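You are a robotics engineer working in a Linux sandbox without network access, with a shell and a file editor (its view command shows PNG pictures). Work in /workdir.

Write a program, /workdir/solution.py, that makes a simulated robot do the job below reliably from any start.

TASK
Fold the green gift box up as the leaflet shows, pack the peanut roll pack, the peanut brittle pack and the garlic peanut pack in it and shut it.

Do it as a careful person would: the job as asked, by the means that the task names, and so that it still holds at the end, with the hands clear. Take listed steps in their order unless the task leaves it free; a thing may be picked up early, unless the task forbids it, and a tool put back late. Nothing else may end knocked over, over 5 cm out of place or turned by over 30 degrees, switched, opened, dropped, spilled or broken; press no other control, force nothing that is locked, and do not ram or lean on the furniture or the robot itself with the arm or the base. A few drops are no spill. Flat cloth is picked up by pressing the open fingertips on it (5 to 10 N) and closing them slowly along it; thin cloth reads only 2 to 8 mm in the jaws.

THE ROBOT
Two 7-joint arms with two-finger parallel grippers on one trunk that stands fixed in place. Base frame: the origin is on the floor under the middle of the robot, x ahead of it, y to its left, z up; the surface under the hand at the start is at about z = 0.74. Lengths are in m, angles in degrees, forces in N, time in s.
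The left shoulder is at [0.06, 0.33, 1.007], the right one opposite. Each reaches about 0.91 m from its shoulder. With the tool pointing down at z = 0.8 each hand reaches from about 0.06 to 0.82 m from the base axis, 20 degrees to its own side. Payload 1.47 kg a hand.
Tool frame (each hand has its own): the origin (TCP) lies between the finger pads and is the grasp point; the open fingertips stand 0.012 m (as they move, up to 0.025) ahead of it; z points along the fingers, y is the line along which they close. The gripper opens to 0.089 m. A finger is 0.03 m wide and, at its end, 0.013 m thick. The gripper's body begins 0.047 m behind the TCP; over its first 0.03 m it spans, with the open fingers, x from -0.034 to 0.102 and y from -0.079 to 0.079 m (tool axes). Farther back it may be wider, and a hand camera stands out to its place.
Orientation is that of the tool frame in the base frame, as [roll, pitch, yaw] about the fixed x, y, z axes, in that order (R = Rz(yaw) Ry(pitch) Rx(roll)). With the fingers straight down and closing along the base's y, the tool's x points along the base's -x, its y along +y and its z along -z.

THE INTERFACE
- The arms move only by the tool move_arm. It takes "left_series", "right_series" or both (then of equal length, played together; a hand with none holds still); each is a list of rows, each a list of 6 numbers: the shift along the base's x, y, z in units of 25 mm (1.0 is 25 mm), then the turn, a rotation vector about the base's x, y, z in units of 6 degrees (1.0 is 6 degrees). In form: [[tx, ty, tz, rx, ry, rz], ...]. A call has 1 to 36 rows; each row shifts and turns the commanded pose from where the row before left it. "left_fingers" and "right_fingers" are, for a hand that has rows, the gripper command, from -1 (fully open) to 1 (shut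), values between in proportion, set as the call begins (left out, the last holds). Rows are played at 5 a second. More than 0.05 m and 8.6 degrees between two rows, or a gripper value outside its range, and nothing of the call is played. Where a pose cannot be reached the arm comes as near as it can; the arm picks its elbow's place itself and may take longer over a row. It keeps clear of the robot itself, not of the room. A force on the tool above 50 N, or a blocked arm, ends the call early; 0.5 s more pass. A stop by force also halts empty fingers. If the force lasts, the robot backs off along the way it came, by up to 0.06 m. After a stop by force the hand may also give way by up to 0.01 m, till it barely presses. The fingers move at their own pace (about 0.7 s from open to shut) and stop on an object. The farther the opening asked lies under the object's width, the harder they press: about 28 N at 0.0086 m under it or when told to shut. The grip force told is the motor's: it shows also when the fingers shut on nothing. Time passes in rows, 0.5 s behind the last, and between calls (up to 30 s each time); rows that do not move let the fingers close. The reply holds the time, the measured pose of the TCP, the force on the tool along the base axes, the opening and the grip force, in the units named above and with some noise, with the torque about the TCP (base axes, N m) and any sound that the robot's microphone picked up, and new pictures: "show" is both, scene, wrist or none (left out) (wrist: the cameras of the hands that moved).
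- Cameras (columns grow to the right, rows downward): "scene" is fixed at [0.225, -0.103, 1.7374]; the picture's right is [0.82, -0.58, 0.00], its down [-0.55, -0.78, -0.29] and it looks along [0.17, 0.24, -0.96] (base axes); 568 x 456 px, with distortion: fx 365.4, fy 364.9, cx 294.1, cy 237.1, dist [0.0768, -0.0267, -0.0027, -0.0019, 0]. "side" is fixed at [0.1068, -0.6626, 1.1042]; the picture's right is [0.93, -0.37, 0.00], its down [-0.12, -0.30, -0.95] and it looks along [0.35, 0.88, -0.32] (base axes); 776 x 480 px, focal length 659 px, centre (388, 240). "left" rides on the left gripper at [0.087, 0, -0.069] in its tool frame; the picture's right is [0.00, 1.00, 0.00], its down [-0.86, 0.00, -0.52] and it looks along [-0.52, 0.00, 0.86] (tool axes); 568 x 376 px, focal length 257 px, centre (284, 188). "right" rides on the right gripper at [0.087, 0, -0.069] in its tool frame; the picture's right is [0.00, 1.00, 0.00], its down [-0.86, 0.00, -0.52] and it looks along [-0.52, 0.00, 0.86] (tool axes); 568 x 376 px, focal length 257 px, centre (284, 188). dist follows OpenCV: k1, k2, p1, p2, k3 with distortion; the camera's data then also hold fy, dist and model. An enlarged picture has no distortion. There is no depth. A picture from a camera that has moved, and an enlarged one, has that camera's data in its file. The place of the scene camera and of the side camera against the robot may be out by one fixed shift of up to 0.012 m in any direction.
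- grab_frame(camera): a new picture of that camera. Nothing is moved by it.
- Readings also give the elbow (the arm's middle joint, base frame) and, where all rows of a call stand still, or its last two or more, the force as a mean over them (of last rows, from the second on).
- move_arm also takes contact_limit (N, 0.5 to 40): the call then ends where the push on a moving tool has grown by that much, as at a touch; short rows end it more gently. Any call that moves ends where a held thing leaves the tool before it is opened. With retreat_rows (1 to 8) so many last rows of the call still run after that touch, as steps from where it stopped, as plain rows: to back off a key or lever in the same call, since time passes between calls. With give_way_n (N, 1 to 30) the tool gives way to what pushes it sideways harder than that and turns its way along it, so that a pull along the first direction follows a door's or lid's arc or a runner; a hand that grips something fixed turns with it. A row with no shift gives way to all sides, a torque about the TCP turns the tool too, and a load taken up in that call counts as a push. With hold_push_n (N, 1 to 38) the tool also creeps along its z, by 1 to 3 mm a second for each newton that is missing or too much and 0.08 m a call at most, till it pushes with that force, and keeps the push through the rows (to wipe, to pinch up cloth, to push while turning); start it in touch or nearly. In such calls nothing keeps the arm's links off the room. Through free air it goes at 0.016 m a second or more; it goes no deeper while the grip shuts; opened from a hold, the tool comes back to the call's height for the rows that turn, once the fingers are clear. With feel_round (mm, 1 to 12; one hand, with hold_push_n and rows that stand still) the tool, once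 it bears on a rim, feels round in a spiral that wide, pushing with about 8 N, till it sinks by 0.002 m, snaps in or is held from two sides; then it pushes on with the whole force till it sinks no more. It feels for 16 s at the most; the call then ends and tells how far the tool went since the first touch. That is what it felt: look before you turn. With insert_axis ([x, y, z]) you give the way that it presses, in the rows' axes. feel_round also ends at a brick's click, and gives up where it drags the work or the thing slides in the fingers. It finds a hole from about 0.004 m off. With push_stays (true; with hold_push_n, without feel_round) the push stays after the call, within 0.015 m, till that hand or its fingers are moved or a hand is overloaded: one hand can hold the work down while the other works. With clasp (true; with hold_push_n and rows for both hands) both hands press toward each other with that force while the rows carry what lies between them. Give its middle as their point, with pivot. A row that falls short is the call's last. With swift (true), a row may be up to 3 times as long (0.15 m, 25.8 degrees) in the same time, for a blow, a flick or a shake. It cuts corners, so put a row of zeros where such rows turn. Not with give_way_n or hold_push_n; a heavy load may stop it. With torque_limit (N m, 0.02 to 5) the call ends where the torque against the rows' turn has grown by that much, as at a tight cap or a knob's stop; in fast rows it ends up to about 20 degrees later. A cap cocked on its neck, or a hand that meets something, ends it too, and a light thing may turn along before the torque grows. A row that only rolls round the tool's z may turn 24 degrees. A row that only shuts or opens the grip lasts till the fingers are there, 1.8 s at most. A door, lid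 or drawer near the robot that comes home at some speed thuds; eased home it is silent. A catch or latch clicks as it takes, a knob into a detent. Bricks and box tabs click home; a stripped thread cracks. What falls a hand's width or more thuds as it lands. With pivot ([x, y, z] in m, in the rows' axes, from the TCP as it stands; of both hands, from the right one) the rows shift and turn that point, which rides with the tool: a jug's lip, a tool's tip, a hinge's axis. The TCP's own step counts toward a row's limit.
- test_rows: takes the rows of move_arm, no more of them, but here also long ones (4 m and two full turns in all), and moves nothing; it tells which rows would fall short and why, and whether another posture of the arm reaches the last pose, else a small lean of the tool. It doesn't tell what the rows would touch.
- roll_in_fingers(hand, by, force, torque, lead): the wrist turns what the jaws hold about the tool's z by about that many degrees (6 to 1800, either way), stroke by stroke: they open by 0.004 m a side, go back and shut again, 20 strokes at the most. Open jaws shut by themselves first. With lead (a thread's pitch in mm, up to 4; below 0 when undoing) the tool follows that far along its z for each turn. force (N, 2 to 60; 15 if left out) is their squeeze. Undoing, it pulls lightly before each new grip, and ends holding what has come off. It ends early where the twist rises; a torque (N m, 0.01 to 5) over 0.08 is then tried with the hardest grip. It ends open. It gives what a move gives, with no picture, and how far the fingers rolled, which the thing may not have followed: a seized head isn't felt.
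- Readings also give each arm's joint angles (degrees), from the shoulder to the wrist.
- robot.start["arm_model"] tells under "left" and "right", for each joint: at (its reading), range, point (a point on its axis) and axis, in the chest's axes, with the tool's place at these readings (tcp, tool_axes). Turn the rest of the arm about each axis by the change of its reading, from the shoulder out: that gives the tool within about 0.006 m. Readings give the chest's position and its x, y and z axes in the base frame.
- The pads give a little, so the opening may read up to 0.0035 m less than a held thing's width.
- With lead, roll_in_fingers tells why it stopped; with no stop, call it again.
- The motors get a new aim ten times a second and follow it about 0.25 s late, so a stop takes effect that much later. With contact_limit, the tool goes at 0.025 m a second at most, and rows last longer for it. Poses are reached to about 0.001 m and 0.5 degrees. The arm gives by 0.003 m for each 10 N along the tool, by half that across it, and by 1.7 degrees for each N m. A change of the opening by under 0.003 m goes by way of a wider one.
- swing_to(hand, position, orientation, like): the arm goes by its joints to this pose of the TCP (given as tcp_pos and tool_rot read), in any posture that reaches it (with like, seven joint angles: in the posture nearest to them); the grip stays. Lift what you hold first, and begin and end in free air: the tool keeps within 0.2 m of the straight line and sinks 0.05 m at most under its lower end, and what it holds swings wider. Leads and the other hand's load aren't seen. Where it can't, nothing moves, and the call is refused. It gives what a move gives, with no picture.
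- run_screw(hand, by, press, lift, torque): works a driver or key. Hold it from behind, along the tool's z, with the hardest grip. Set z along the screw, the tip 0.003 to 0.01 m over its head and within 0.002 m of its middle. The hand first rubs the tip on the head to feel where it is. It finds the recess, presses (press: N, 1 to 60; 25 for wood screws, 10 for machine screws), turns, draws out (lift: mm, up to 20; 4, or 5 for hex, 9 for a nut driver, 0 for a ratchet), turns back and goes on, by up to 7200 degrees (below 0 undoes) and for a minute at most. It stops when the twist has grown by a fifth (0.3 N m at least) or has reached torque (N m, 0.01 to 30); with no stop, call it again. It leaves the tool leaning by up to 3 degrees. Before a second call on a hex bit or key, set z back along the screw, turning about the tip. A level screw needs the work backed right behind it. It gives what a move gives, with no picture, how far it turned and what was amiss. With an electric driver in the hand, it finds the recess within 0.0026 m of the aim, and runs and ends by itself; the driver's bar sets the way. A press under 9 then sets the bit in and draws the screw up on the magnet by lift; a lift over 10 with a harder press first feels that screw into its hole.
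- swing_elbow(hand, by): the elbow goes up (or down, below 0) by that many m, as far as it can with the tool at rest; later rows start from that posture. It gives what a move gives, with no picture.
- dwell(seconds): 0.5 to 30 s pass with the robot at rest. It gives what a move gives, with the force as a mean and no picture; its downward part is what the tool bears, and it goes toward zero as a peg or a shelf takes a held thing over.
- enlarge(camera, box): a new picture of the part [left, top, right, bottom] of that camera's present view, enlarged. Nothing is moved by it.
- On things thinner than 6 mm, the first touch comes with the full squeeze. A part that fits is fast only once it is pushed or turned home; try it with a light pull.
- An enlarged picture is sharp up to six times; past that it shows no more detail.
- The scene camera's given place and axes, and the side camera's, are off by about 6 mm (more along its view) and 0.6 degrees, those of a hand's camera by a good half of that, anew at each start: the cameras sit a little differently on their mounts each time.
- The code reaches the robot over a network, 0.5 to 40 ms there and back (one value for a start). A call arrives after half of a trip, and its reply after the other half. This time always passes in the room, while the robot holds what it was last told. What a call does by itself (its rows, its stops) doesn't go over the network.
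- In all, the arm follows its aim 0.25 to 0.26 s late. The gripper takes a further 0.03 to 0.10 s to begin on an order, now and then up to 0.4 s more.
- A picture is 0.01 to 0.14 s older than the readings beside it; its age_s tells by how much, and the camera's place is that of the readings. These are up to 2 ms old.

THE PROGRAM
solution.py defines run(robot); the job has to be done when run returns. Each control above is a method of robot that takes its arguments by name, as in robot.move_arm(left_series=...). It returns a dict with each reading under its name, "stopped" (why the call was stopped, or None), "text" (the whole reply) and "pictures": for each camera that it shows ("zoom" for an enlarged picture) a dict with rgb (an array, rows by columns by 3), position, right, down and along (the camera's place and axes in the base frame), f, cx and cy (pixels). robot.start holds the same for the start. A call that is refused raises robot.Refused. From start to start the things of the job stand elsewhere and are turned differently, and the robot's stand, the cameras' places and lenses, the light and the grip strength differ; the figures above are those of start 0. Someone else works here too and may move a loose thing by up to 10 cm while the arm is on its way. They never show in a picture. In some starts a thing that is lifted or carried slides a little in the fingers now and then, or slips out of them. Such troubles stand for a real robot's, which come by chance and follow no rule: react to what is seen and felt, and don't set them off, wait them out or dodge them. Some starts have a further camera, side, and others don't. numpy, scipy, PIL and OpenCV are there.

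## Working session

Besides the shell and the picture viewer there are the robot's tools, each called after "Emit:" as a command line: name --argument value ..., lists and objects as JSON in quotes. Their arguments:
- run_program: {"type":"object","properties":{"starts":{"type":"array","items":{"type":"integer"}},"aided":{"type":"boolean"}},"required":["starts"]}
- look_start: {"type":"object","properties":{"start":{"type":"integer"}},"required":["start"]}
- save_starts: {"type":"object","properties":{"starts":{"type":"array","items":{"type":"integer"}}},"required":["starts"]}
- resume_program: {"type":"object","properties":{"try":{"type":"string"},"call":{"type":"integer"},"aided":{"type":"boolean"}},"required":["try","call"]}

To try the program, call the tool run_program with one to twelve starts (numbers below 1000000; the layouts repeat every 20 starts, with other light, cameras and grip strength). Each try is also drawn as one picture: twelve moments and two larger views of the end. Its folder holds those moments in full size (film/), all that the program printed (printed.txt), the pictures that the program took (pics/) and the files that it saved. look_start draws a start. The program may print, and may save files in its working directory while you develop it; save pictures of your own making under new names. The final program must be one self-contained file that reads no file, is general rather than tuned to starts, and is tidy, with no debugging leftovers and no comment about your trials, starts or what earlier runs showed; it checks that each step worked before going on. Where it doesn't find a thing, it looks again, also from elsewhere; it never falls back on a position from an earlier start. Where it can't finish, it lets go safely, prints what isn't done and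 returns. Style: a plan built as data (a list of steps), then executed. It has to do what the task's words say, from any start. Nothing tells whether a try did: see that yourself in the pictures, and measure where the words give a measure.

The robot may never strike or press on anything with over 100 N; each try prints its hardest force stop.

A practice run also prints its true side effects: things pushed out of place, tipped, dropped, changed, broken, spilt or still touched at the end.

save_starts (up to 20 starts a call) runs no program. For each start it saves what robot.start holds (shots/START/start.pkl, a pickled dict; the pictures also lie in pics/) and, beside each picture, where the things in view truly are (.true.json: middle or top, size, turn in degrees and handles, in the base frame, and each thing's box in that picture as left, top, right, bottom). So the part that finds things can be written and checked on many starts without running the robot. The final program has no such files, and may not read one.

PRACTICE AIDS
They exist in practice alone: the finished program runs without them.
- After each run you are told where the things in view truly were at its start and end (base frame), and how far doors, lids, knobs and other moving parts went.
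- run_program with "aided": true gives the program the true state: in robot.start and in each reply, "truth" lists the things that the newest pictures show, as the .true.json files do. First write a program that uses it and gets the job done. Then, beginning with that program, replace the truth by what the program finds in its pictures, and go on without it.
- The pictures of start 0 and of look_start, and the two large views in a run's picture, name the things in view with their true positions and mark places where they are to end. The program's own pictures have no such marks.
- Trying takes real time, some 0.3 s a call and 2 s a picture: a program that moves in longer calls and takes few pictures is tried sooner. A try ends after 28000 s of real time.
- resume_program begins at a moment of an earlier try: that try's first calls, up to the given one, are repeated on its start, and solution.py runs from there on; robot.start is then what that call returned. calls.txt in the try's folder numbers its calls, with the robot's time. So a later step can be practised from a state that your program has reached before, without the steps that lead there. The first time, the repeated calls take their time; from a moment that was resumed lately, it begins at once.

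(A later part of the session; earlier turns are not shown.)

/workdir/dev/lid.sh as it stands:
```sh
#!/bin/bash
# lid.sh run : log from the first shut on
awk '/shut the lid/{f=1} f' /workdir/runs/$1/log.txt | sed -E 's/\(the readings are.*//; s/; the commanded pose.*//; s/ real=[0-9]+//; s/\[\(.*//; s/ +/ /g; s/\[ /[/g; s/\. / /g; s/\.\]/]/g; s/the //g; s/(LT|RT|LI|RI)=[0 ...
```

```bash
cd /workdir; sed -n 330,640p dev/n/folds.py
```

```text
        rig.hover({'left': on_ears(FULL_OPENING, -0.098, 0.058), hand: ready}, {'left': FULL_OPENING, hand: 0})
        rig.move({'left': on_ears(FULL_OPENING, -0.098, 0.0545)}, step=0.003, rest=2)
        if rig.force('left')[2] < 3:
            raise Halt('the fingers do not bear on the ears')
    else:
        wall = Pose((0.091, -0.012, 0.03), -90, (0, -12))
        rig.hover({'right': wall, hand: ready}, {'right': 0.035, hand: 0}, over=0.04)
        rig.move({'right': wall}, step=0.012)
        rig.grip(right=0.002)
    rig.move({hand: standing_up(hand)}, step=0.008)
    job.peek('stood')
    if hand == 'right':
        # The fingers on the far ears drag them inward, and with them the front and back wall upright.
        rig.move({'left': on_ears(FULL_OPENING, -0.092, 0.0545)}, step=0.003)
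        for opening, z in ((0.081, 0.0535), (0.073, 0.052), (0.064, 0.0505), (0.055, 0.0495)):
            rig.move({'left': on_ears(opening, -0.092, z)}, grip={'left': opening})
    job.peek('upright')
    rig.move({hand: [side_pose(hand, 85, 0.055, 40), side_pose(hand, 87, 0.078, 25), side_pose(hand, 102, 0.084, 10)]}, step=0.006)
    job.peek('atop')
    inner_tip = (0, 0.0265, reach_of_tips(0.045))
    rig.move({hand: [sided(hand, (x, y, z), -90, lean, inner_tip) for x, y, z, lean in (
        (0.068, 0, 0.08, (5, -8)), (0.06, 0.01, 0.074, (5, -20)), (0.055, 0.025, 0.068, (3, -32)),
        (0.052, 0.028, 0.052, (0, -40)), (0.05, 0.028, 0.038, (0, -40)), (0.049, 0.028, 0.03, (0, -40)))]},
        step=0.005, spin=4, grip={hand: 0.045})
    job.peek('over')
    for opening in (0.03, 0.02, 0.0075):
        rig.move({hand: sided(hand, (0.095, 0.028, 0.028), -90, (0, -40), (0, -opening / 2, reach_of_tips(opening)))},
                 step=0.003, grip={hand: opening}, rest=1)
    job.peek('pinched')
    clicked = press_tabs(job, hand)
    rig.grip(**{hand: 0.025})
    rig.move({hand: sided(hand, (0.091, -0.01, 0.085), -90, (0, -35))}, step=0.012)
    if hand == 'right':
        let_up(rig, 'left')
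    else:
        rig.grip(right=0.03)
        rig.withdraw('right')
    if clicked:
        job.box.update({'front': 87, 'back': 86, hand + ' outer': 90, hand + ' top': 87, hand + ' inner': 93,
                        hand + ' front ear': 89, hand + ' back ear': 89})
    else:
        job.box.update({hand + ' outer': 55, hand + ' top': 45, hand + ' inner': 60})


# ---------------------------------------------------------------- packing

PACK_LEAN = 8
GRIP_ABOVE_FOOT = 0.007
SEATS = {'roll': -0.044, 'brittle': 0.044, 'garlic': 0.0}


def grip_on(size, foot, az):
    return Pose((foot[0], foot[1], foot[2] + GRIP_ABOVE_FOOT), az, (PACK_LEAN * cos(az), PACK_LEAN * sin(az)),
                between_tips(size[1]))


def check_held(rig, name, size):
    if not size[1] - 0.006 < rig.opening('right') < size[1] + 0.006:
        raise Halt(f'the {name} pack is not between the fingers')


def slide_clear(rig, top):
    """Slides the pack whose top is there away from whatever one of the fingertips has come down on."""
    rig.move({'right': shifted(rig.present('right'), 0, 0, -0.002)}, rest=3)
    across = rig.tool('right')[1][:, 1]
    blocked = np.sign(np.cross(across, (0, 0, 1)) @ rig.reply['right_torque'])
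    SAY('blocked', blocked, across, rig.reply['right_torque'], rig.reply['right_ft_force'])
    shut = top._replace(tip=TIP)
    rig.move({'right': shifted(top, 0, 0, 0.025)}, step=0.01)
    rig.move({'right': shifted(shut, 0, 0, 0.008)}, step=0.004, grip={'right': 0}, trim=True)
    if rig.move({'right': shifted(shut, 0, 0, -0.004)}, step=0.003, contact_limit=3):
        away = -0.025 * blocked * about_z(-rig.frame[2]) @ across
        rig.move({'right': shifted(rig.present('right'), *away[:2], 0)}, step=0.004, hold_push_n=4, trim=True)
    rig.trail.clear()


def pick_pack(job, name):
    """Looks at the pack again from just above it, till it is still where it was last seen, and takes it."""
    rig, pack = job.rig, job.search_for(name)
    for _ in range(4):
        pose = min((grip_on(pack.size, pack.foot, pack.yaw + k) for k in (0, 180)),
                   key=lambda pose: strain('right', pose, np.array([WORLD]))[0])
        rig.hover({'right': rig.local(pose)}, {'right': pack.size[1] + 0.02}, over=0.06)
        before, pack = pack, find_pack(job.view('right'), name) or job.search_for(name)
        if np.linalg.norm(pack.foot - before.foot) < 0.008 and abs(wrap(2 * (pack.yaw - before.yaw))) < 20:
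            break
    else:
        raise Halt(f'the {name} pack does not stay in its place')
    pose = rig.local(grip_on(pack.size, pack.foot, pose.az + wrap(2 * (pack.yaw - pose.az)) / 2))
    rig.move({'right': shifted(pose, 0, 0, 0.04)}, step=0.01)
    if rig.move({'right': pose}, step=0.005, contact_limit=5) and rig.measured('right', pose.tip)[2] > 0.017:
        slide_clear(rig, pose._replace(point=pose.point + vec(0, 0, pack.size[2] - GRIP_ABOVE_FOOT)))
        raise Halt(f'the fingers do not pass round the {name} pack')
    rig.grip(right=pack.size[1] - 0.01)
    check_held(rig, name, pack.size)
    rig.move({'right': [shifted(pose, 0, 0, 0.02), at_height(pose, 0.1)]}, step=0.015, rest=2)
    job.peek('lifted')
    return pack.size


def stow_pack(job, name):
    rig, x = job.rig, SEATS[name]
    rig.move({'left': aside(rig, 'left')})
    size = pick_pack(job, name)
    job.handled.add(name)
    # Beside a side wall the hand leans away from it, so that its knuckles pass over the wall.
    seat = grip_on(size, (x, 0.003, CARD + 0.07 * abs(x)), -90)._replace(lean=(-200 * x, -PACK_LEAN))
    try:
        for pose in (shifted(seat, 0.11 - x, -0.04, 0.09), shifted(seat, 0, -0.012, 0.085), shifted(seat, 0, 0, 0.068)):
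            check_held(rig, name, size)
            rig.move({'right': pose}, step=0.025, spin=6, trim=True)
        job.peek('above')
        check_held(rig, name, size)
    except Halt:
        if rig.opening('right') < size[1] - 0.006:
            rig.trail.clear()
        raise
    # The pack goes against the back wall, to leave a gap for the tuck flap.
    if not rig.move({'right': [shifted(seat, 0, 0, 0.008), shifted(seat, 0, 0.009, 0.005)]}, step=0.005, contact_limit=4):
        rig.move({'right': shifted(seat, 0, 0.008, -0.001)}, step=0.002, contact_limit=3)
    job.peek('seated')
    if rig.measured('right')[2] > seat.point[2] + 0.03:
        raise Halt(f'the {name} pack does not go down into the box')
    rig.grip(right=size[1] + 0.004)
    rig.trail.clear()
    rig.move({'right': backed(rig.present('right'), 0.075)}, step=0.01)


def part_packs(job):
    """Opens the fingers between the two outer packs, to make room for the third."""
    rig = job.rig
    between = Pose((0, 0.003, 0.008), -90, (0, -PACK_LEAN))
    rig.hover({'right': backed(between, 0.06), 'left': aside(rig, 'left')}, {'right': 0}, over=0)
    if rig.move({'right': between}, step=0.005, contact_limit=4):
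        raise Halt('the fingers do not pass between the packs')
    for opening in (0.02, 0.03, 0.039):
        rig.grip(right=opening)
    rig.move({'right': backed(between, 0.075)}, step=0.012, grip={'right': 0.032})
    job.parted = True


# ---------------------------------------------------------------- shutting

LID_LENGTH, TUCK_LENGTH = 0.1046, 0.0515


def lid_crease(box):
    return vec(0, 0.0535 + 0.057 * cos(box['back']), 0.001 + 0.057 * sin(box['back']))


def flap_point(crease, angle, fold, along):
    """A point of the tuck flap, which is folded by `fold` on a lid that stands at `angle` to the table."""
    return crease + LID_LENGTH * vec(0, -cos(angle), sin(angle)) + along * vec(0, -cos(angle - fold), sin(angle - fold))


def fold_wing(job, hand):
    """One hand holds the lid upright from above; the other keeps a wing far past square till its crease has set."""
    rig, s, holder = job.rig, SIGN[hand], OTHER[hand]
    crease = lid_crease(job.box)

    def wing(angle):
        point = crease + vec(s * (0.085 + 0.037 * cos(angle)), -0.037 * sin(angle), 0.06)
        return touching(point, (s * sin(angle), cos(angle), 0), -90,
                        (s * 45, np.interp(angle, [20, 100, 150], [15, -10, -30])))

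    grip = sided(holder, crease + vec(0.03, 0, 0.088), 180, (20, 0))
    start = max(0, job.box[hand + ' wing'] - 25)
    ready = shifted(wing(start), s * 0.06, 0.03, 0.01)
    rig.hover({holder: shifted(grip, 0, 0.012, 0.065), hand: ready}, {holder: 0.08, hand: 0}, height=0.25, over=0.005)
    rig.move({holder: shifted(grip, 0, 0.006, 0.005)}, step=0.012)
    rig.move({holder: grip}, step=0.004, grip={holder: 0.03})
    rig.grip(**{holder: 0})
    rig.move({hand: [shifted(wing(start), s * 0.01, 0.02, 0)] + [wing(a) for a in (0, 20, 40, 60, 80, 100, 115, 130, 140, 150) if a >= start]},
             step=0.008)
    rig.call('dwell', seconds=np.interp(start, [0, 50], [14, 7]))
    job.peek('wing')
    rig.move({hand: [wing(a) for a in (135, 120, 100, 80, 60)] + [shifted(wing(60), s * 0.06, -0.01, 0.03)]}, step=0.015)
    rig.grip(**{holder: 0.05})
    rig.withdraw(holder, height=0.25)
    job.box[hand + ' wing'] = 87


def on_tuck(box, lean, tilt, r=0.022):
    """The jaws on the tuck flap, while the lid is tilted back by `tilt`; the wrist leans away from the other arm."""
    crease = lid_crease(box) + vec(-0.04, LID_LENGTH * sin(tilt), LID_LENGTH * cos(tilt))
    axes = turn([lean, 0, 0]) @ attitude(180, (-12, 0))
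    return Pose(crease + r * vec(0, -sin(lean), cos(lean)), *az_and_lean(axes))


RIGHT_WALL = Pose((0.091, -0.02, 0.034), -90, (0, -20))
OFF_RIGHT_WALL = [backed(RIGHT_WALL, 0.05), shifted(backed(RIGHT_WALL, 0.07), 0.1, 0, 0.05)]


def fold_tuck(job):
    """Takes the flap in the jaws and turns it past square, partly by tilting the lid back."""
    rig, box = job.rig, job.box
    tilt = 90 - box['back'] - box['lid']
    lean = max(0, box['tuck'] - tilt)
    pose = partial(on_tuck, box)
    rig.hover({'left': pose(lean, tilt, 0.075), 'right': backed(RIGHT_WALL, 0.05)}, {'left': 0.06, 'right': 0.035},
              height=0.26, over=0.005)
    rig.move({'left': pose(lean, tilt), 'right': RIGHT_WALL}, step=0.012)
    rig.grip(left=0, right=0.002)
    turning_over = [pose(lean + k * (72 - lean), tilt + min(1, 1.5 * k) * (62 - tilt)) for k in np.linspace(0.2, 1, 5)]
    rig.move({'left': turning_over}, step=0.01, spin=5, exact=False)
    # A push along the tilted lid sets the back wall upright.
    rig.move({'left': on_tuck({'back': 93}, 68, 62)}, step=0.003, exact=False)
    job.peek('tuck turned')
    box['back'] = 90
    rig.move({'left': [pose(52, 40), pose(46, 22)]}, step=0.012, spin=5)
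    rig.grip(left=0.04, right=0.03)
    rig.move({'left': pose(46, 22, 0.085), 'right': backed(RIGHT_WALL, 0.05)}, step=0.015)
    box.update(tuck=68, lid=-20)


def behind_lid(crease, angle, radius, opening, lean=0):
    """The rear fingertip's inner edge on the outside of the lid, which stands at that angle to the table."""
    point = crease + vec(-0.02, 0.001 * sin(angle) - radius * cos(angle), 0.001 * cos(angle) + radius * sin(angle))
    return Pose(point, 180, (0, -lean), (0, opening / 2, reach_of_tips(opening)))


def on_flap(crease, angle, fold, opening, lean):
    """The front fingertip's inner edge on the tuck flap."""
    point = flap_point(crease, angle, fold, 0.034) + vec(-0.02, 0, 0.008 * max(sin(angle - fold + lean), 0))
    return Pose(point, 180, (0, -lean), (0, -opening / 2, reach_of_tips(opening)))


def shut_lid(job):
    """The jaws straddle the lid's top edge: one finger drives the lid while the other keeps the flap folded in."""
    rig, box = job.rig, job.box
    start, fold, crease = 180 - box['back'] - box['lid'], box['tuck'], lid_crease(box)

    def astride(angle, lean, fold):
        return behind_lid(crease, angle, LID_LENGTH - 0.04 * sin(fold - angle - lean) / sin(fold), 0.04, lean)

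    # Lid and flap give way together; the hand leans back, so that its rear finger gets behind the lid early.
    catch = [on_flap(crease, start - 17 * k, fold + k * (92 - fold), 0.05, lean)
             for k, lean in ((0, -4), (0.35, -10), (0.7, -14), (1, -14))]
    rig.hover({'left': shifted(catch[0], 0, 0.004, 0.02)._replace(lean=(0, 0)), 'right': OFF_RIGHT_WALL[0]},
              {'left': 0.05, 'right': 0.035}, height=0.24, over=0.005)
    rig.move({'right': RIGHT_WALL}, step=0.012)
    rig.grip(right=0.002)
    rig.move({'left': catch}, step=0.006)
    job.peek('lid caught')
    rig.move({'left': [astride(angle, -14, fold) for angle, fold in zip(np.linspace(start - 25, 76, 3), (102, 113, 120))]},
             step=0.005, grip={'left': 0.04})
    job.peek('lid held')
    rig.grip(right=0.03)
    rig.move({'right': OFF_RIGHT_WALL}, step=0.02)
    rig.trail.clear()
    # From here on the hand turns with the lid: a finger that slid on the card would push the box away.
    for part in (((66, -5, 120), (56, 5, 120), (45, 16, 120)), ((35, 25, 120), (28, 25, 116)), ((21, 22, 109),)):
        if rig.move({'left': [astride(*way) for way in part]}, step=0.005, spin=4, contact_limit=6):
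            raise Halt('a wing or the flap does not go into the box')
        job.peek('lid on')
    for opening, lean in ((0.05, 12), (0.062, 6), (0.074, 3)):
        rig.move({'left': behind_lid(crease, 18, 0.066, opening, lean)}, step=0.004, grip={'left': opening})
    job.peek('lid open jaws')
    press_home(job, behind_lid(crease, 0, 0.072, 0.074))


def press_home(job, pose):
    """Presses the lid down to its stop and holds it there till its crease has set."""
    rig = job.rig
    job.box.update({'lid': 94, 'tuck': 85, 'left wing': 90, 'right wing': 90})
    for _ in range(2):
        rig.move({'left': shifted(pose, 0, 0, -0.009)}, step=0.003, contact_limit=5)
        job.peek('lid home')
        job.lid_home = rig.measured('left', pose.tip)[2] < pose.point[2] + 0.002
        if job.lid_home:
            rig.call('dwell', seconds=30)
            break
    rig.move({'left': shifted(rig.present('left'), 0, 0, 0.05)}, step=0.004)
    rig.trail.clear()
    job.peek('lid let go')
    if not job.lid_home:
        raise Halt('the lid stops too high')


def open_lid(job):
    """Holds a front corner down and pushes a half-shut lid back by its flap's edge, far enough for it to stay."""
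    rig, box = job.rig, job.box
    start = 180 - box['back'] - box['lid']

    def at_edge(angle, gap=0.0):
        edge = flap_point(lid_crease(box), angle, box['tuck'], TUCK_LENGTH)
        return Pose(edge + vec(0.025, -0.013 - gap, -0.017), 180, (-14, 0))

    corner = touching((0.082, -0.061, 0.057), (0, 0, 1), -90, (50, 0))
    rig.hover({'left': at_edge(start, 0.014), 'right': shifted(corner, 0.06, 0, 0)}, {'left': 0, 'right': 0},
              height=0.24, over=0.04)
    rig.move({'right': shifted(corner, 0, 0, 0.006)}, step=0.012, trim=True)
    rig.move({'right': shifted(corner, 0, 0, -0.0035)}, step=0.003, rest=2)
    job.peek('lid corner')
    if rig.force('right')[2] < 2:
        raise Halt('the holding hand does not bear on the box')
    rig.move({'left': [at_edge(start, 0.014)] + [at_edge(a) for a in np.linspace(start, 152, 9)]}, step=0.008)
    rig.call('dwell', seconds=5)
    job.peek('lid thrown back')
    back_off = [at_edge(a) for a in (135, 115, 100)] + [at_edge(80, 0.01), shifted(at_edge(80, 0.01), 0, 0, 0.05)]
    rig.move({'left': back_off}, step=0.012)
    rig.move({'right': [shifted(corner, 0, 0, 0.008), shifted(corner, 0.06, 0, 0.04)]}, step=0.012)
    box['lid'] = -8


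def press_lid(job):
    pose = Pose((0, -0.03, 0.0585), 180)
    job.rig.hover({'left': pose, 'right': aside(job.rig, 'right')}, {'left': 0}, over=0.035)
    job.rig.move({'left': shifted(pose, 0, 0, 0.008)}, step=0.005, contact_limit=6)
    press_home(job, pose)
```

```bash
cd /workdir; cat dev/n/shape.py dev/n/place.py
```

```text
# ---------------------------------------------------------------- the box's shape

CARD = 0.0015
PACK_SIZE = (0.084, 0.04, 0.02)


def symmetric(right_half):
    return right_half + [(-x, y) for x, y in right_half[::-1]]


def side_panels(hand):
    s = SIGN[hand]
    ear = [(91, 55.5), (137, 55.5), (140.1, 59.5), (140.1, 92.8), (115, 106.7), (91, 109)]
    panels = {
        'front ear': ('front', 91, [(x, -y) for x, y in ear]),
        'back ear': ('back', 91, ear),
        'outer': ('floor', 93.3, [(93.3, -53.5), (150.3, -53.5), (150.3, 53.5), (93.3, 53.5)]),
        'top': (f'{hand} outer', 150.3, [(150.3, -52), (155.1, -52), (155.1, 52), (150.3, 52)]),
        'inner': (f'{hand} top', 155.1, [(155.1, -50.8), (210.8, -48), (210.8, 48), (155.1, 50.8)]),
        'wing': ('lid', 85, [(85, 112), (97, 116), (108, 123.5), (120, 136), (134, 156), (134, 192.7), (85, 210.4)])}
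    return {f'{hand} {name}': (parent, (s * crease, 0), [(s * x, y) for x, y in outline])
            for name, (parent, crease, outline) in panels.items()}


# name: (the panel that it hangs on, the crease's nearest point to the origin, outline), in mm on the flat blank
PANELS = {
    'floor': (None, None, symmetric([(93.3, -53.5), (93.3, 53.5)])),
    'front': ('floor', (0, -53.5), symmetric([(0, -98.5), (7, -101.5), (12, -110), (91, -110), (91, -53.5)])),
    'back': ('floor', (0, 53.5), symmetric([(91, 53.5), (91, 110.4)])),
    'lid': ('back', (0, 110.4), symmetric([(85, 110.4), (85, 215)])),
    'tuck': ('lid', (0, 215), symmetric([(80.6, 215), (80.6, 246), (75, 260), (61, 266.5)])),
    **side_panels('left'), **side_panels('right')}
HINGES = list(PANELS)[1:]
OUTLINES = [np.array([(x / 1000, y / 1000, CARD / 2) for x, y in outline]) for _, _, outline in PANELS.values()]


def turning(axis, point, angles):
    """The 4 x 4 matrices of turns about an axis through a point."""
    twist = np.zeros((4, 4))
    twist[:3] = np.c_[np.cross(np.eye(3), axis), np.cross(point, axis)]
    angles = np.asarray(angles)[..., None, None]
    return np.eye(4) + sin(angles) * twist + (1 - cos(angles)) * (twist @ twist)


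def panel_poses(states):
    """Where each panel is in the base frame, for states given as x, y, yaw and the angles of the hinges."""
    poses = {'floor': turning((0, 0, 1), (0, 0, 0), states[..., 2])}
    poses['floor'][..., :2, 3], poses['floor'][..., 2, 3] = states[..., :2], TABLE
    for i, name in enumerate(HINGES):
        parent, (x, y), _ = PANELS[name]
        poses[name] = poses[parent] @ turning(np.sign([y, -x, 0]), (x / 1000, y / 1000, CARD / 2), states[..., 3 + i])
    return np.stack(list(poses.values()), axis=-3)


class Marks:
    """Points on the card, each with the number of its panel."""

    def __init__(self, by_panel):
        self.panel = np.concatenate([np.full(len(points), i) for i, points in enumerate(by_panel)])
        self.points = np.concatenate(by_panel)
        self.breaks = np.cumsum([len(points) for points in by_panel])[:-1]

    def at(self, states, which=slice(None)):
        poses = panel_poses(states)[..., self.panel[which], :3, :]
        return np.einsum('...nij,nj->...ni', poses[..., :3], self.points[which]) + poses[..., 3]


def along_outline(outline, phase):
    points = []
    for start, end in zip(outline, np.roll(outline, -1, axis=0)):
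        count = int(np.linalg.norm(end - start) / 0.005)
        points += [start + (k + phase) / count * (end - start) for k in range(count)]
    return np.array(points)


CORNERS = Marks(OUTLINES)
INSIDE = Marks([0.2 * outline.mean(axis=0) + 0.8 * outline for outline in OUTLINES])
RIM, RIM_AHEAD = (Marks([along_outline(outline, phase) for outline in OUTLINES]) for phase in (0.5, 0.6))


# ---------------------------------------------------------------- where the box lies for each part of the job

MAP_ORIGIN, MAP_CELL, MAP_SHAPE = vec(0.1, -0.6), 0.005, (170, 270)
GRID = np.stack(np.meshgrid(np.arange(0.28, 0.645, 0.01), np.arange(-0.1, 0.425, 0.01), np.arange(-140, 21, 5.0),
                            indexing='ij'), axis=-1)
PLACES = GRID.reshape(-1, 3)

# poses: the hands' most awkward poses; rim, feet: points (x, y, room) of the card and of the fingers on the
# table, with the room that each of them needs
Stage = namedtuple('Stage', 'poses rim feet yaw')
Room = namedtuple('Room', 'card feet')


def both(*arguments):
    return [(hand, sided(hand, *arguments)) for hand in HANDS]


def mirrored(right_half, room):
    return [(s * x, y, room) for x, y in right_half for s in (-1, 1)]


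def rim_of(right_half):
    """Points all round an outline."""
    points = []
    for start, end in zip(right_half, right_half[1:]):
        points += list(np.linspace(start, end, int(np.ceil(np.linalg.norm(np.subtract(end, start)) / 0.04)), False))
    return mirrored(points + right_half[-1:], 0.012)


SIDE_OUTLINE = [(0.14, -0.06), (0.211, -0.049), (0.211, 0.049), (0.14, 0.06)]
BLANK_RIM = rim_of([(0.02, -0.11), (0.1, -0.11), (0.14, -0.093), *SIDE_OUTLINE, (0.135, 0.192), (0.075, 0.26),
                    (0.02, 0.2665)])
WALLS_RIM = rim_of([(0.02, -0.06), *SIDE_OUTLINE, (0.135, 0.1), (0.02, 0.11)])
BOX_RIM = rim_of([(0.02, -0.055), (0.094, -0.055), (0.094, 0.055), (0.02, 0.055)])
ROLL_POSE = ((0.091, 0.028, 0.02), -90, (0, -40))
WALLS_STAGE = Stage(
    [('right', FRONT_EDGE.inside(-0.012)), ('right', FRONT_EDGE.pose(-0.04, 0.02)), ('left', TUCK_EDGE.inside(-0.012)),
     ('right', Pose((0.19, 0, 0), 0, (15, 0))), ('left', Pose((-0.045, -0.07, 0.11), 0, (0, -25))),
     ('left', Pose((-0.04, 0.03, 0.03), 90, (-12, 0)))],
    BLANK_RIM, [(0.028, -0.137, 0.025), (0.028, 0.293, 0.04)] + mirrored([(0.09, -0.05)], 0.02), -55)
SIDES_STAGE = Stage(
    both((0.238, 0, 0), 180) + both((0.15, 0.1, 0.04), -115, (45, 15))
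    + [(hand, pose) for hand in HANDS for pose in (ear_pose(hand, -1, 80, 0), on_floor(hand), on_inner_wall(hand, 0))]
    + [('left', SIDE_FOOT.inside(0))],
    WALLS_RIM, mirrored([(0.238, 0)], 0.035) + mirrored([(0.2, 0.1), (0.15, 0.1), (0.05, 0.12), (0.15, -0.09)], 0.02), -90)
BOX_FEET = mirrored([(0.094, -0.055), (0.094, 0.055), (0, -0.06)], 0.03) + mirrored([(0.14, 0.13), (0.05, 0.13)], 0.02)
ROLL_STAGE = {
    hand: Stage([(hand, sided(hand, *ROLL_POSE)), (hand, standing_up(hand)[0]), (OTHER[hand], holder)],
                BOX_RIM, BOX_FEET + [(0.2 * SIGN[hand], 0, 0.025)], -90)
    for hand, holder in (('right', Pose((-0.098, 0, 0.055), 180)), ('left', Pose((0.091, -0.012, 0.06), -90, (0, -12))))}
LID_STAGE = Stage(
    both((0.03, 0.06, 0.15), 180, (20, 0)) + both((0.15, 0.09, 0.12), -90, (45, 15))
    + [('right', Pose((-0.044, 0, 0.01), -90, (9, -8))), ('right', RIGHT_WALL),
       ('left', on_tuck({'back': 85}, 82, 62)), ('left', on_tuck({'back': 85}, 0, 5, 0.09)),
       ('left', Pose((-0.02, 0.11, 0.22), 180)), ('left', Pose((-0.02, 0.06, 0.17), 180, (0, 14))),
       ('left', Pose((-0.02, -0.02, 0.07), 180, (0, -25)))],
    BOX_RIM, BOX_FEET, -85)


def placed(frames, point):
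    c, s = cos(frames[:, 2]), sin(frames[:, 2])
    return np.stack([frames[:, 0] + c * point[0] - s * point[1], frames[:, 1] + s * point[0] + c * point[1]], axis=1)


def excess(amount, scale):
    return (np.maximum(amount, 0) / scale) ** 2


def strain(hand, pose, frames):
    """How hard the pose is for the arm, for each place of the box."""
    up = -attitude(pose.az, pose.lean)[:, 2]
    wrist = np.asarray(pose.point) + 0.271 * up
    arm = np.c_[placed(frames, wrist), np.full(len(frames), wrist[2])] - SHOULDER[hand]
    along = np.c_[placed(frames * (0, 0, 1), up), np.full(len(frames), up[2])]
    rise = np.sum(arm * along, axis=1)
    length = np.linalg.norm(arm, axis=1)
    stretch = np.hypot(np.sqrt(length ** 2 - rise ** 2) - 0.076, rise)
    az = MIDDLE_AZ[hand] + wrap(pose.az + frames[:, 2] - MIDDLE_AZ[hand])
    roll = wrist_roll(hand, az, arm[:, 0], arm[:, 1])
    across = np.linalg.norm(arm + SHOULDER[hand] - SHOULDER[OTHER[hand]], axis=1)
    near = np.linalg.norm(placed(frames, pose.point) - SHOULDER[hand][:2], axis=1)
    return (excess(0.38 - across, 0.03) + excess(0.26 - across, 0.002) + excess(0.36 - near, 0.008)
            + excess(stretch - 0.55, 0.04) + excess(stretch - 0.615, 0.004) + excess(0.32 - stretch, 0.04)
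            + excess(0.25 - stretch, 0.006) + excess(-182 - roll, 6) + excess(roll - 140, 6))


def crowding(room, rim, frames):
    """How far the points of the rim lack room on the table, for each place of the box; more room is welcome."""
    total = np.zeros(len(frames))
    for x, y, needed in rim:
        cells = ((placed(frames, (x, y)) - MAP_ORIGIN) / MAP_CELL).T
        lack = needed - ndimage.map_coordinates(room, cells, order=1, mode='nearest')
        total += excess(lack, 0.004) + excess(lack + 0.016, 0.016)
    return total


def room_in(free):
    """Distances to the nearest thing or edge; the card, unlike a finger, may stick out over the table's near edge."""
    x = MAP_ORIGIN[0] + MAP_CELL * np.arange(MAP_SHAPE[0])
    edge = x[np.argmax(free.any(axis=1))]
    brink = (x > max(edge - 0.07, 0.215)) & (x < edge + 0.015)
    return Room(*[MAP_CELL * (ndimage.distance_transform_edt(cells) - ndimage.distance_transform_edt(~cells))
                  for cells in (free | brink[:, None], free)])


def stage_cost(room, stage, frames):
    return (sum(strain(hand, pose, frames) for hand, pose in stage.poses) + crowding(room.card, stage.rim, frames)
            + crowding(room.feet, stage.feet, frames) + ((frames[:, 2] - stage.yaw) / 25) ** 2)


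def cheapest_ways(toll, entry):
    """For each place of the grid, the least sum of tolls on a way there, with the entry fee of where it begins."""
    toll = toll.reshape(GRID.shape[:3])
    total = entry.reshape(toll.shape) + toll
    for _ in range(50):
        total = np.minimum(total, ndimage.minimum_filter(total, 3) + toll)
    return total


def way_back(total, cell):
    """The places from the start to that cell."""
    cells = [np.array(cell)]
    while total[tuple(cells[-1])] > total.min():
        corner = np.maximum(cells[-1] - 1, 0)
        near = total[tuple(slice(low, middle + 2) for low, middle in zip(corner, cells[-1]))]
        cells.append(corner + np.unravel_index(np.argmin(near), near.shape))
    return GRID[tuple(np.transpose(cells[::-1]))]


def best_carry(room, stage, frame, box, gain, failed, shunned):
    """The best way to a better place for the stage, as (edges to clasp or None, places); None if none gains enough.

    `failed` are the clasps that did not work and `shunned` the places where a pose was out of reach.
    """
    def cost_at(frames):
        return stage_cost(room, stage, frames) + sum(
            (gain + 6) * np.exp(-np.sum(((frames - place) / (0.03, 0.03, 8)) ** 2, axis=1)) for place in shunned)

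    now = cost_at(np.array([frame]))[0]
    cost = cost_at(PLACES) if now > gain else np.zeros(1)
    if cost.min() > now - gain:
        return None
    flat = box['front'] < 30
    rim = BLANK_RIM if box['back'] < 30 else BOX_RIM if box['right outer'] > 30 else WALLS_RIM
    apart = np.linalg.norm((PLACES - frame) / (0.01, 0.01, 5), axis=1)
    tight, tolls, landings, ways = crowding(room.card, rim, PLACES), {}, {}, []
    for edges in CLASPS if flat else [None]:
        poses = [(e.hand, e.inside(-e.room)) for e in edges] if flat else [('right', front_pinch(box))]
        sliding_feet, landing_feet = ([(*e.inside(-out).point[:2], 0.02) for e in edges or ()] for out in (0.015, 0.027))
        tolls[edges] = (0.1 * sum(strain(hand, pose, PLACES) for hand, pose in poses) + 0.02 + 0.002 * apart
                        + 0.3 * (tight + crowding(room.feet, sliding_feet, PLACES)))
        landings[edges] = 2 * crowding(room.feet, landing_feet, PLACES)
    cost = np.where(cost < now - gain, cost, 1e9)
    # The blank may take two carries, with a change of clasp between them.
    cost = np.min([cost] + [10 + landings[edges] + cheapest_ways(tolls[edges], cost).ravel()
                            for edges in tolls if flat], axis=0)
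    for edges, toll in tolls.items():
        total = cheapest_ways(toll, np.where(apart == apart.min(), landings[edges], 1e9))
        worth = cost + total.ravel() + 30 * failed.count(edges)
        ways.append((worth.min(), edges, way_back(total, np.unravel_index(np.argmin(worth), total.shape))))
    worth, edges, way = min(ways, key=lambda option: option[0])
    if worth > now + 20:
        return None
    way = ndimage.uniform_filter1d(np.r_[[frame] * 2, way[1:-1], [way[-1]] * 3], 5, axis=0, mode='nearest')
    return edges, [tuple(place) for place in way[::-2][::-1]]
```

```bash
cd /workdir; ls runs | tail -14; dev/lid.sh 068_start40 | head -150; ls runs/068_start40/*.jpg | xargs -n1 basename | tr '\n' ' '
```

```text
067_start57
067_start59
068_start40
068_start41
068_start43
068_start48
068_start49
068_start53
068_start55
068_start57
068_start59
068_start66
068_start71
068_start72

# 531 shut lid t=1107
  536 lid caught [0 2 1] [-19 70 158] 49.7 =  B=85 L=-9 LW=92 T=96 RW=93 F=86 (([-1.3, -0.3]), 0)
  539 lid held [0 0 2] [-19 25 126] 39.6 =  L=18 LW=92 T=121 RW=93 F=86 (([-1.3, -0.3]), 0)
  544 lid on [2 1 0] [-20 -6 98] 39.6 =  B=85 L=47 LW=92 T=125 RW=93 F=86 (([-1.2, -3.5]), 1)
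  547 halt [0 1 2] [-19 24 124] 39.6 [-39 21 61 116 -11 66 133] [-54 35 97 132 -62 50 -115] =  B=85 L=17 LW=92 T=124 RW=93 F=86 (([0.3, -1.8]), 0)
 > 554 look q0.93 [458 149 -74] moved [-1.7 -1.9] 0 F88 B88 L6 T74 LW95 RW93 | E[-1.1 -0.4] 1 B=85 L=10 
# 554 fold tuck flap t=1136
 !! 555 left hand out of reach, approached as far as arm can: row 13 (row 13: arm would meet robot's body; short by 0.006 m and 3.0 degrees)
 !! 556 left hand out of reach, approached as far as arm can: row 2 (row 2: arm would meet robot's body; short by 0.014 m and 2.0 degrees)
  556 halt [0 0 1] [-48 -6 257] 59.8 [-18 -61 41 175 -44 -10 167] [-33 25 92 116 -45 57 -118] =  L=10 LW=92 T=71 RW=93 F=86 (([1.1, 0.4]), -1)
 > 564 look q0.94 [458 149 -74] moved [-0 -0] -0 F89 B89 L4 T74 LW95 RW93 | E[-1.1 -0.4] 1 B=85 L=10 T=71 
# 564 move box to a handy place for lid t=1151
 > 577 look q0.88 [502 127 -85] moved [2.6 1.3] 0 F88 B87 L7 T72 LW94 RW93 | E[-0.5 -0.4] 0 L=11 
# 577 fold tuck flap t=1175
  583 tuck turned [1 5 5] [-42 124 118] 1.9
 !! 588 left hand out of reach, approached as far as arm can: row 9 (row 9: joint 1, 6 at its end (1 is at shoulder); short by 0.007 m and 3.0 degrees
 > 591 look q0.90 [501 128 -85] moved [-0.7 -0.5] 0 F89 B89 L-20 T67 LW93 RW93 | E[-1.1 0.1] -1 
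# 591 shut lid t=1207
  596 lid caught [0 1 0] [-21 52 156] 49.6 =  B=89 L=-7 LW=92 T=96 RW=92 F=87 (([-1.7, 1.2]), 0)
  599 lid held [0 0 2] [-20 20 126] 39.6 =  L=16 LW=92 T=121 RW=92 F=87 (([-1.8, 0.2]), 0)
  604 lid on [1 -1 3] [-20 -10 99] 40.1 =  B=89 L=44 LW=92 T=122 RW=92 F=87 (([-2 , -1.8]), 1)
  607 halt [-1 0 1] [-20 20 125] 39.5 [-22 27 48 103 -14 71 126] [-54 34 97 131 -62 53 -106] =  B=89 L=16 LW=92 T=121 RW=92 F=87 (([-1.7, 1.2]), 0)
 > 613 look q0.88 [502 131 -85] moved [-2.4 0.9] -0 F89 B92 L4 T76 LW93 RW93 | E[-0.7 -0.4] 0 L=9 
# 613 fold tuck flap t=1234
  619 tuck turned [2 3 2] [-40 123 117] 1.9
 !! 624 left hand out of reach, approached as far as arm can: row 9 (row 9: joint 1, 6 at its end (1 is at shoulder); short by 0.006 m and 2.0 degrees
 > 627 look q0.89 [500 131 -84] moved [-0.7 -1.1] 0 F89 B90 L-22 T68 LW92 RW93 | E[-0.3 -0.6] -0 
# 627 shut lid t=1269
  632 lid caught [0 0 1] [-19 54 156] 49.9 =  B=90 L=-10 LW=91 T=97 RW=92 F=87 (([1.2, -0.5]), 0)
  635 lid held [1 0 1] [-21 21 126] 40.3 =  L=12 LW=91 T=122 RW=92 F=87 (([1.3, 0.5]), 0)
  640 lid on [1 0 1] [-20 -10 98] 40.3 =  B=90 L=43 LW=91 T=124 RW=92 F=87 (([0.2, -0.4]), 0)
  643 lid on [0 1 1] [-21 -20 82] 40.9 =  B=90 L=58 LW=91 T=121 RW=92 F=87 (([-1 , -2.3]), 0)
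  646 lid on [-1 1 1] [-20 -26 76] 40.9 =  B=90 L=65 LW=91 T=116 RW=92 F=87 (([-0.1, -3.4]), 0)
  651 lid open jaws [0 -1 3] [-20 -45 71] 74.2 =  B=90 L=68 LW=91 T=101 RW=92 F=87 (([-0.5, -7.4]), 1)
  654 lid home [0 -1 3] [-20 -48 64] 74.4 =  B=90 L=76 LW=91 T=99 RW=92 F=87 (([-0.6, -8.4]), 1)
  657 lid home [0 0 3] [-20 -46 64] 74.4 =  B=90 L=76 LW=91 T=99 RW=92 F=87 (([-0.6, -8.4]), 1)
  660 lid let go [0 1 0] [-21 -48 113] 74.0 =  B=90 L=75 LW=91 T=99 RW=92 F=87 (([-0.6, -8.4]), 1)
  662 halt [0 1 0] [-21 -48 113] 74.0 [-33 -2 59 134 2 45 120] [-57 24 97 133 -52 44 -112] =  B=90 L=75 LW=91 T=99 RW=92 F=87 (([-0.6, -8.4]), 1)
 > 668 look q0.87 [492 132 -83] moved [-1.1 -8.2] 1 F89 B92 L87 T87 LW90 RW90 | E[-0.5 0.2] -0 L=75 T=99 
# 668 press lid home t=1306
  672 lid home [0 0 3] [0 -30 81] 0.0 =  B=90 L=76 LW=91 T=99 RW=92 F=87 (([0.5, -0.2]), 0)
  675 lid home [1 -1 3] [0 -30 81] 0.0 =  B=90 L=76 LW=91 T=99 RW=92 F=87 (([0.5, -0.2]), 0)
  678 lid let go [0 0 0] [-1 -31 131] 0.0 =  B=90 L=76 LW=91 T=99 RW=92 F=87 (([0.5, -0.2]), 0)
  680 halt [0 0 0] [-1 -31 131] 0.0 [-26 2 53 128 -2 51 125] [-65 40 114 106 -36 93 -156] =  B=90 L=76 LW=91 T=99 RW=92 F=87 (([0.5, -0.2]), 0)
 > 686 look q0.89 [492 132 -83] moved [-0.3 -0.3] -0 F91 B93 L89 T87 LW90 RW90 | E[-0.8 -0.1] -0 F=87 L=76 T=99 
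# 686 press lid home t=1320
  690 lid home [0 -1 4] [0 -29 81] 0.0 =  B=90 L=76 LW=91 T=99 RW=92 F=87 (([0.8, 0.1]), 0)
  693 lid home [0 0 4] [0 -29 81] 0.0 =  B=90 L=76 LW=91 T=99 RW=92 F=87 (([0.8, 0.1]), 0)
  696 lid let go [0 0 0] [0 -29 129] 0.0 =  B=90 L=76 LW=91 T=99 RW=92 F=87 (([0.7, -0.9]), 0)
  698 halt [0 0 0] [0 -29 129] 0.0 [-24 3 52 128 -3 51 126] [-64 40 114 105 -36 93 -156] =  B=90 L=76 LW=91 T=99 RW=92 F=87 (([0.7, -0.9]), 0)
 > 704 look q0.86 [491 132 -83] moved [0.1 -0.9] -0 F91 B92 L88 T87 LW90 RW90 | E[-0.6 0 ] -0 F=87 L=76 T=99 
p460_halt.jpg p536_lid_caught.jpg p539_lid_held.jpg p544_lid_on.jpg p547_halt.jpg p556_halt.jpg p596_lid_caught.jpg p599_lid_held.jpg p604_lid_on.jpg p607_halt.jpg p632_lid_caught.jpg p635_lid_held.jpg p640_lid_on.jpg p643_lid_on.jpg p646_lid_on.jpg p651_lid_open_jaws.jpg p654_lid_home.jpg p657_lid_home.jpg p660_lid_let_go.jpg p662_halt.jpg p672_lid_home.jpg p675_lid_home.jpg p678_lid_let_go.jpg p680_halt.jpg p690_lid_home.jpg p693_lid_home.jpg p696_lid_let_go.jpg p698_halt.jpg s461_halt.jpg s537_lid_caught.jpg s540_lid_held.jpg s545_lid_on.jpg s548_halt.jpg s557_halt.jpg s597_lid_caught.jpg s600_lid_held.jpg s605_lid_on.jpg s608_halt.jpg s633_lid_caught.jpg s636_lid_held.jpg s641_lid_on.jpg s644_lid_on.jpg s647_lid_on.jpg s652_lid_open_jaws.jpg s655_lid_home.jpg s658_lid_home.jpg s661_lid_let_go.jpg s663_halt.jpg s673_lid_home.jpg s676_lid_home.jpg s679_lid_let_go.jpg s681_halt.jpg s691_lid_home.jpg s694_lid_home.jpg s697_lid_let_go.jpg s699_halt.jpg 
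```

```bash
cd /workdir; dev/lid.sh 068_start66 | head -150; ls runs/068_start66/*.jpg | xargs -n1 basename | tr '\n' ' '; cat dev/mont.py
```

```text
# 470 shut lid t=1030
  475 lid caught [0 0 1] [-21 66 157] 50.0 =  LW=91 B=85 L=-7 T=96 F=91 RW=95 (([-0.5, -0.7]), 0)
  478 lid held [1 0 1] [-20 26 126] 40.0 =  LW=91 L=16 T=122 F=91 RW=95 (([-0.5, -0.7]), 0)
  483 lid on [-1 1 1] [-20 -5 98] 41.1 =  LW=91 B=85 L=46 T=125 F=91 RW=95 (([-0.7, -2.6]), 0)
  486 halt [-1 -1 0] [-21 25 126] 40.3 [-12 30 43 98 -12 72 131] [-64 56 106 138 -76 69 -106] =  LW=91 B=85 L=15 T=122 F=91 RW=95 (([-1.6, -1.5]), 0)
 > 492 look q0.84 [495 69 -84] moved [-0.2 -0.9] 0 F93 B88 L6 T75 LW93 RW95 | E[1.3 0.6] 0 L=11 T=72 
# 492 fold tuck flap t=1057
  498 tuck turned [-1 4 4] [-41 126 118] 2.0
 !! 503 left hand out of reach, approached as far as arm can: row 10 (row 10: joint 5, 6 at its end (1 is at shoulder); short by 0.008 m and 3.0 degre
 > 506 look q0.87 [493 67 -84] moved [1.8 -1.5] 0 F93 B90 L-22 T68 LW92 RW94 | E[1.2 0.3] 0 
# 506 shut lid t=1087
  511 lid caught [0 0 0] [-19 54 157] 49.8 =  LW=91 B=89 L=-6 T=94 F=91 RW=95 (([-1.2, -0.3]), 0)
  514 lid held [1 0 1] [-20 19 127] 40.3 =  LW=91 L=15 T=119 F=91 RW=95 (([-1.2, -0.3]), 0)
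  519 lid on [0 0 0] [-20 -11 99] 40.7 =  LW=91 B=89 L=44 T=122 F=91 RW=95 (([-1.5, -2.3]), 1)
  522 halt [-1 0 1] [-19 19 127] 40.5 [-12 29 44 99 -12 72 132] [-68 48 106 138 -71 61 -109] =  LW=91 B=89 L=14 T=120 F=91 RW=95 (([-0.5, -2.4]), 0)
 > 528 look q0.85 [492 65 -84] moved [1.3 -1.6] 0 F93 B92 T77 LW93 RW94 | E[1.8 0.7] 0 L=8 
# 528 fold tuck flap t=1114
  534 tuck turned [-1 3 3] [-41 124 116] 2.2
 > 542 look q0.88 [492 62 -84] moved [3.6 -0.1] -0 F93 B89 L-23 T68 LW91 RW100 | E[2.3 0 ] 0 RW=95 
# 542 shut lid t=1145
  547 lid caught [-1 0 0] [-19 56 157] 49.8 =  LW=91 B=89 L=-10 T=97 F=91 RW=95 (([-1.3, -0.1]), 0)
  550 lid held [0 -1 1] [-18 20 126] 39.7 =  LW=91 L=14 T=121 F=91 RW=95 (([-1.3, -0.1]), 0)
  555 lid on [0 0 1] [-19 -11 98] 40.8 =  LW=91 B=89 L=44 T=123 F=91 RW=95 (([-1.6, -2.1]), 1)
  558 lid on [0 -1 2] [-19 -21 80] 40.8 =  LW=91 B=89 L=61 T=119 F=91 RW=95 (([-1.7, -3.1]), 1)
  561 lid on [0 0 2] [-19 -26 75] 40.9 =  LW=91 B=89 L=67 T=114 F=91 RW=95 (([-2.7, -3 ]), 1)
  566 lid open jaws [1 1 2] [-19 -44 70] 74.3 =  LW=91 B=89 L=69 T=103 F=91 RW=95 (([-1.3, -9.2]), 2)
  569 lid home [0 0 2] [-18 -47 63] 74.3 =  LW=91 B=89 L=77 T=100 F=91 RW=95 (([-1.4, -10.2]), 2)
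  572 lid home [0 0 3] [-18 -47 63] 74.3 =  LW=91 B=89 L=77 T=100 F=91 RW=95 (([-1.4, -10.2]), 2)
  575 lid let go [0 -1 0] [-20 -49 111] 74.3 =  LW=91 B=89 L=77 T=100 F=91 RW=95 (([-1.4, -10.2]), 2)
  577 halt [0 -1 0] [-20 -49 111] 74.3 [-7 6 42 128 -6 47 136] [-73 38 107 139 -64 52 -112] =  LW=91 B=89 L=77 T=100 F=91 RW=95 (([-1.4, -10.2]), 2)
 > 583 look q0.86 [482 61 -82] moved [-0.4 -10.3] 2 F91 B96 L87 T91 LW90 RW90 | E[1 -0.1] 0 L=77 T=100 RW=95 
# 583 press lid home t=1181
  587 lid home [0 1 2] [0 -30 81] 0.0 =  LW=91 B=89 L=77 T=100 F=91 RW=96 (([-1 , 0.1]), 0)
  590 lid home [0 0 3] [0 -30 80] 0.0 =  LW=91 B=89 L=77 T=100 F=91 RW=96 (([-1 , 0.1]), 0)
  593 lid let go [0 1 0] [-1 -29 129] 0.0 =  LW=91 B=89 L=77 T=100 F=91 RW=95 (([-1.2, -0.9]), 0)
  595 halt [0 1 0] [-1 -29 129] 0.0 [-3 8 39 122 -6 52 138] [-73 50 121 110 -42 99 -158] =  LW=91 B=89 L=77 T=100 F=91 RW=95 (([-1.2, -0.9]), 0)
 > 602 look q0.86 [481 61 -82] moved [-0.3 -0.8] -0 F91 B95 L88 T90 LW90 RW90 | E[0.9 0.1] 0 L=77 T=100 RW=95 
# 602 press lid home t=1197
  606 lid home [-1 0 3] [0 -30 81] 0.1 =  LW=91 B=89 L=77 T=99 F=91 RW=96 (([-0.9, -0.1]), 0)
  609 lid home [-1 0 3] [0 -30 80] 0.1 =  LW=91 B=89 L=77 T=99 F=91 RW=96 (([-0.9, -0.1]), 0)
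  612 lid let go [-1 0 0] [0 -30 129] 0.1 =  LW=91 B=89 L=77 T=100 F=91 RW=96 (([-1.1, -1 ]), 0)
  614 halt [-1 0 0] [0 -30 129] 0.1 [-22 12 59 122 -13 52 143] [-73 51 122 111 -43 99 -157] =  LW=91 B=89 L=77 T=100 F=91 RW=96 (([-1.1, -1 ]), 0)
 > 620 look q0.86 [481 61 -82] moved [0.5 -0.7] -0 F91 B95 L89 T90 LW90 RW90 | E[1.5 0.4] 0 B=89 L=77 T=100 RW=96 
p475_lid_caught.jpg p478_lid_held.jpg p483_lid_on.jpg p486_halt.jpg p511_lid_caught.jpg p514_lid_held.jpg p519_lid_on.jpg p522_halt.jpg p547_lid_caught.jpg p550_lid_held.jpg p555_lid_on.jpg p558_lid_on.jpg p561_lid_on.jpg p566_lid_open_jaws.jpg p569_lid_home.jpg p572_lid_home.jpg p575_lid_let_go.jpg p577_halt.jpg p587_lid_home.jpg p590_lid_home.jpg p593_lid_let_go.jpg p595_halt.jpg p606_lid_home.jpg p609_lid_home.jpg p612_lid_let_go.jpg p614_halt.jpg s476_lid_caught.jpg s479_lid_held.jpg s484_lid_on.jpg s487_halt.jpg s512_lid_caught.jpg s515_lid_held.jpg s520_lid_on.jpg s523_halt.jpg s548_lid_caught.jpg s551_lid_held.jpg s556_lid_on.jpg s559_lid_on.jpg s562_lid_on.jpg s567_lid_open_jaws.jpg s570_lid_home.jpg s573_lid_home.jpg s576_lid_let_go.jpg s578_halt.jpg s588_lid_home.jpg s591_lid_home.jpg s594_lid_let_go.jpg s596_halt.jpg s607_lid_home.jpg s610_lid_home.jpg s613_lid_let_go.jpg s615_halt.jpg import sys,cv2,numpy as np
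run,c,w=sys.argv[1],int(sys.argv[2]),int(sys.argv[3])
import glob
ims=[]
for n in sys.argv[4:]:
    f=glob.glob(f'/workdir/runs/{run}/{n}*.jpg')[0]; im=cv2.imread(f); im=cv2.resize(im,(w,int(w*.68)),interpolation=cv2.INTER_AREA); cv2.putText(im,f.split('/')[-1][:-4],(4,14),0,.5,(0,0,255),1); ims.append(im)
ims+= [ims[0]*0]*(-len(ims)%c)
cv2.imwrite('/workdir/v/m.png',np.vstack([np.hstack(ims[i:i+c]) for i in range(0,len(ims),c)]))
```

```bash
cd /workdir; python3 dev/mont.py 068_start40 3 620 s641 s644 s647 s652 s655 s681 p646 p654 p680; grep -E "garlic|look" runs/068_start40/log.txt | grep "\[(" | tail -3 | cut -c1-330;  grep -E "garlic|look" runs/068_start66/log.txt | grep "\[(" | tail -3 | cut -c1-330; for s in 41 43 48 49 53 57 59 71; do echo $s; grep -E "garlic|look" runs/068_start$s/log.txt | grep "\[(" | tail -1 | sed 's/.*\[(/[(/' ; done
```

```text
 > 668 look q0.87 [492. 132. -83.] moved [-1.1 -8.2] 1 F89 B92 L87 T87 LW90 RW90 |  E[-0.5  0.2] -0 L=75 T=99 [('r', [-64, 2, 12], 90, 0), ('b', [60, -2, 12], 85, 0), ('p', [-1, 6, 12], 86, 0)]
 > 686 look q0.89 [492. 132. -83.] moved [-0.3 -0.3] -0 F91 B93 L89 T87 LW90 RW90 |  E[-0.8 -0.1] -0 F=87 L=76 T=99 [('r', [-63, 2, 12], 90, 0), ('b', [60, -2, 12], 85, 0), ('p', [0, 6, 12], 86, 0)]
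 > 704 look q0.86 [491. 132. -83.] moved [ 0.1 -0.9] -0 F91 B92 L88 T87 LW90 RW90 |  E[-0.6  0. ] -0 F=87 L=76 T=99 [('r', [-64, 3, 12], 90, 0), ('b', [60, -2, 12], 85, 0), ('p', [-1, 6, 12], 86, 0)]
 > 583 look q0.86 [482.  61. -82.] moved [ -0.4 -10.3] 2 F91 B96 L87 T91 LW90 RW90 |  E[ 1.  -0.1] 0 L=77 T=100 RW=95 [('r', [-58, -1, 12], 92, 0), ('b', [58, 4, 12], 92, 0), ('p', [2, 4, 12], 92, 0)]
 > 602 look q0.86 [481.  61. -82.] moved [-0.3 -0.8] -0 F91 B95 L88 T90 LW90 RW90 |  E[0.9 0.1] 0 L=77 T=100 RW=95 [('r', [-58, -1, 12], 92, 0), ('b', [58, 4, 12], 92, 0), ('p', [2, 4, 12], 92, 0)]
 > 620 look q0.86 [481.  61. -82.] moved [ 0.5 -0.7] -0 F91 B95 L89 T90 LW90 RW90 |  E[1.5 0.4] 0 B=89 L=77 T=100 RW=96 [('r', [-58, 0, 12], 92, 0), ('b', [58, 4, 12], 92, 0), ('p', [1, 4, 12], 92, 0)]
41
[('r', [-60, 9, 12], 91, 0), ('b', [55, 7, 12], 90, 0), ('p', [-4, 10, 12], 90, 0)]
43
[('r', [-59, 4, 12], 90, 0), ('b', [58, 2, 12], 92, 0), ('p', [-1, 6, 12], 90, 0)]
48
[('r', [-60, 6, 12], 89, 0), ('b', [55, 4, 12], 90, 0), ('p', [-2, 9, 12], 87, 0)]
49
[('r', [-59, 0, 12], 90, 0), ('b', [56, 2, 12], 89, 0), ('p', [-4, 4, 12], 95, 0)]
53
[('r', [-63, -1, 12], 94, 0), ('b', [53, 4, 12], 90, 0), ('p', [-3, 5, 12], 91, 0)]
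57
[('r', [-63, 7, 12], 87, 0), ('b', [62, -1, 12], 88, 0), ('p', [-7, 8, 12], 95, 0)]
59
[('r', [-61, 1, 12], 88, 0), ('b', [57, 0, 12], 87, 0), ('p', [-4, 5, 12], 89, 0)]
71
[('r', [-63, 5, 12], 88, 0), ('b', [61, 6, 12], 91, 0), ('p', [-4, 7, 12], 93, 0)]
```

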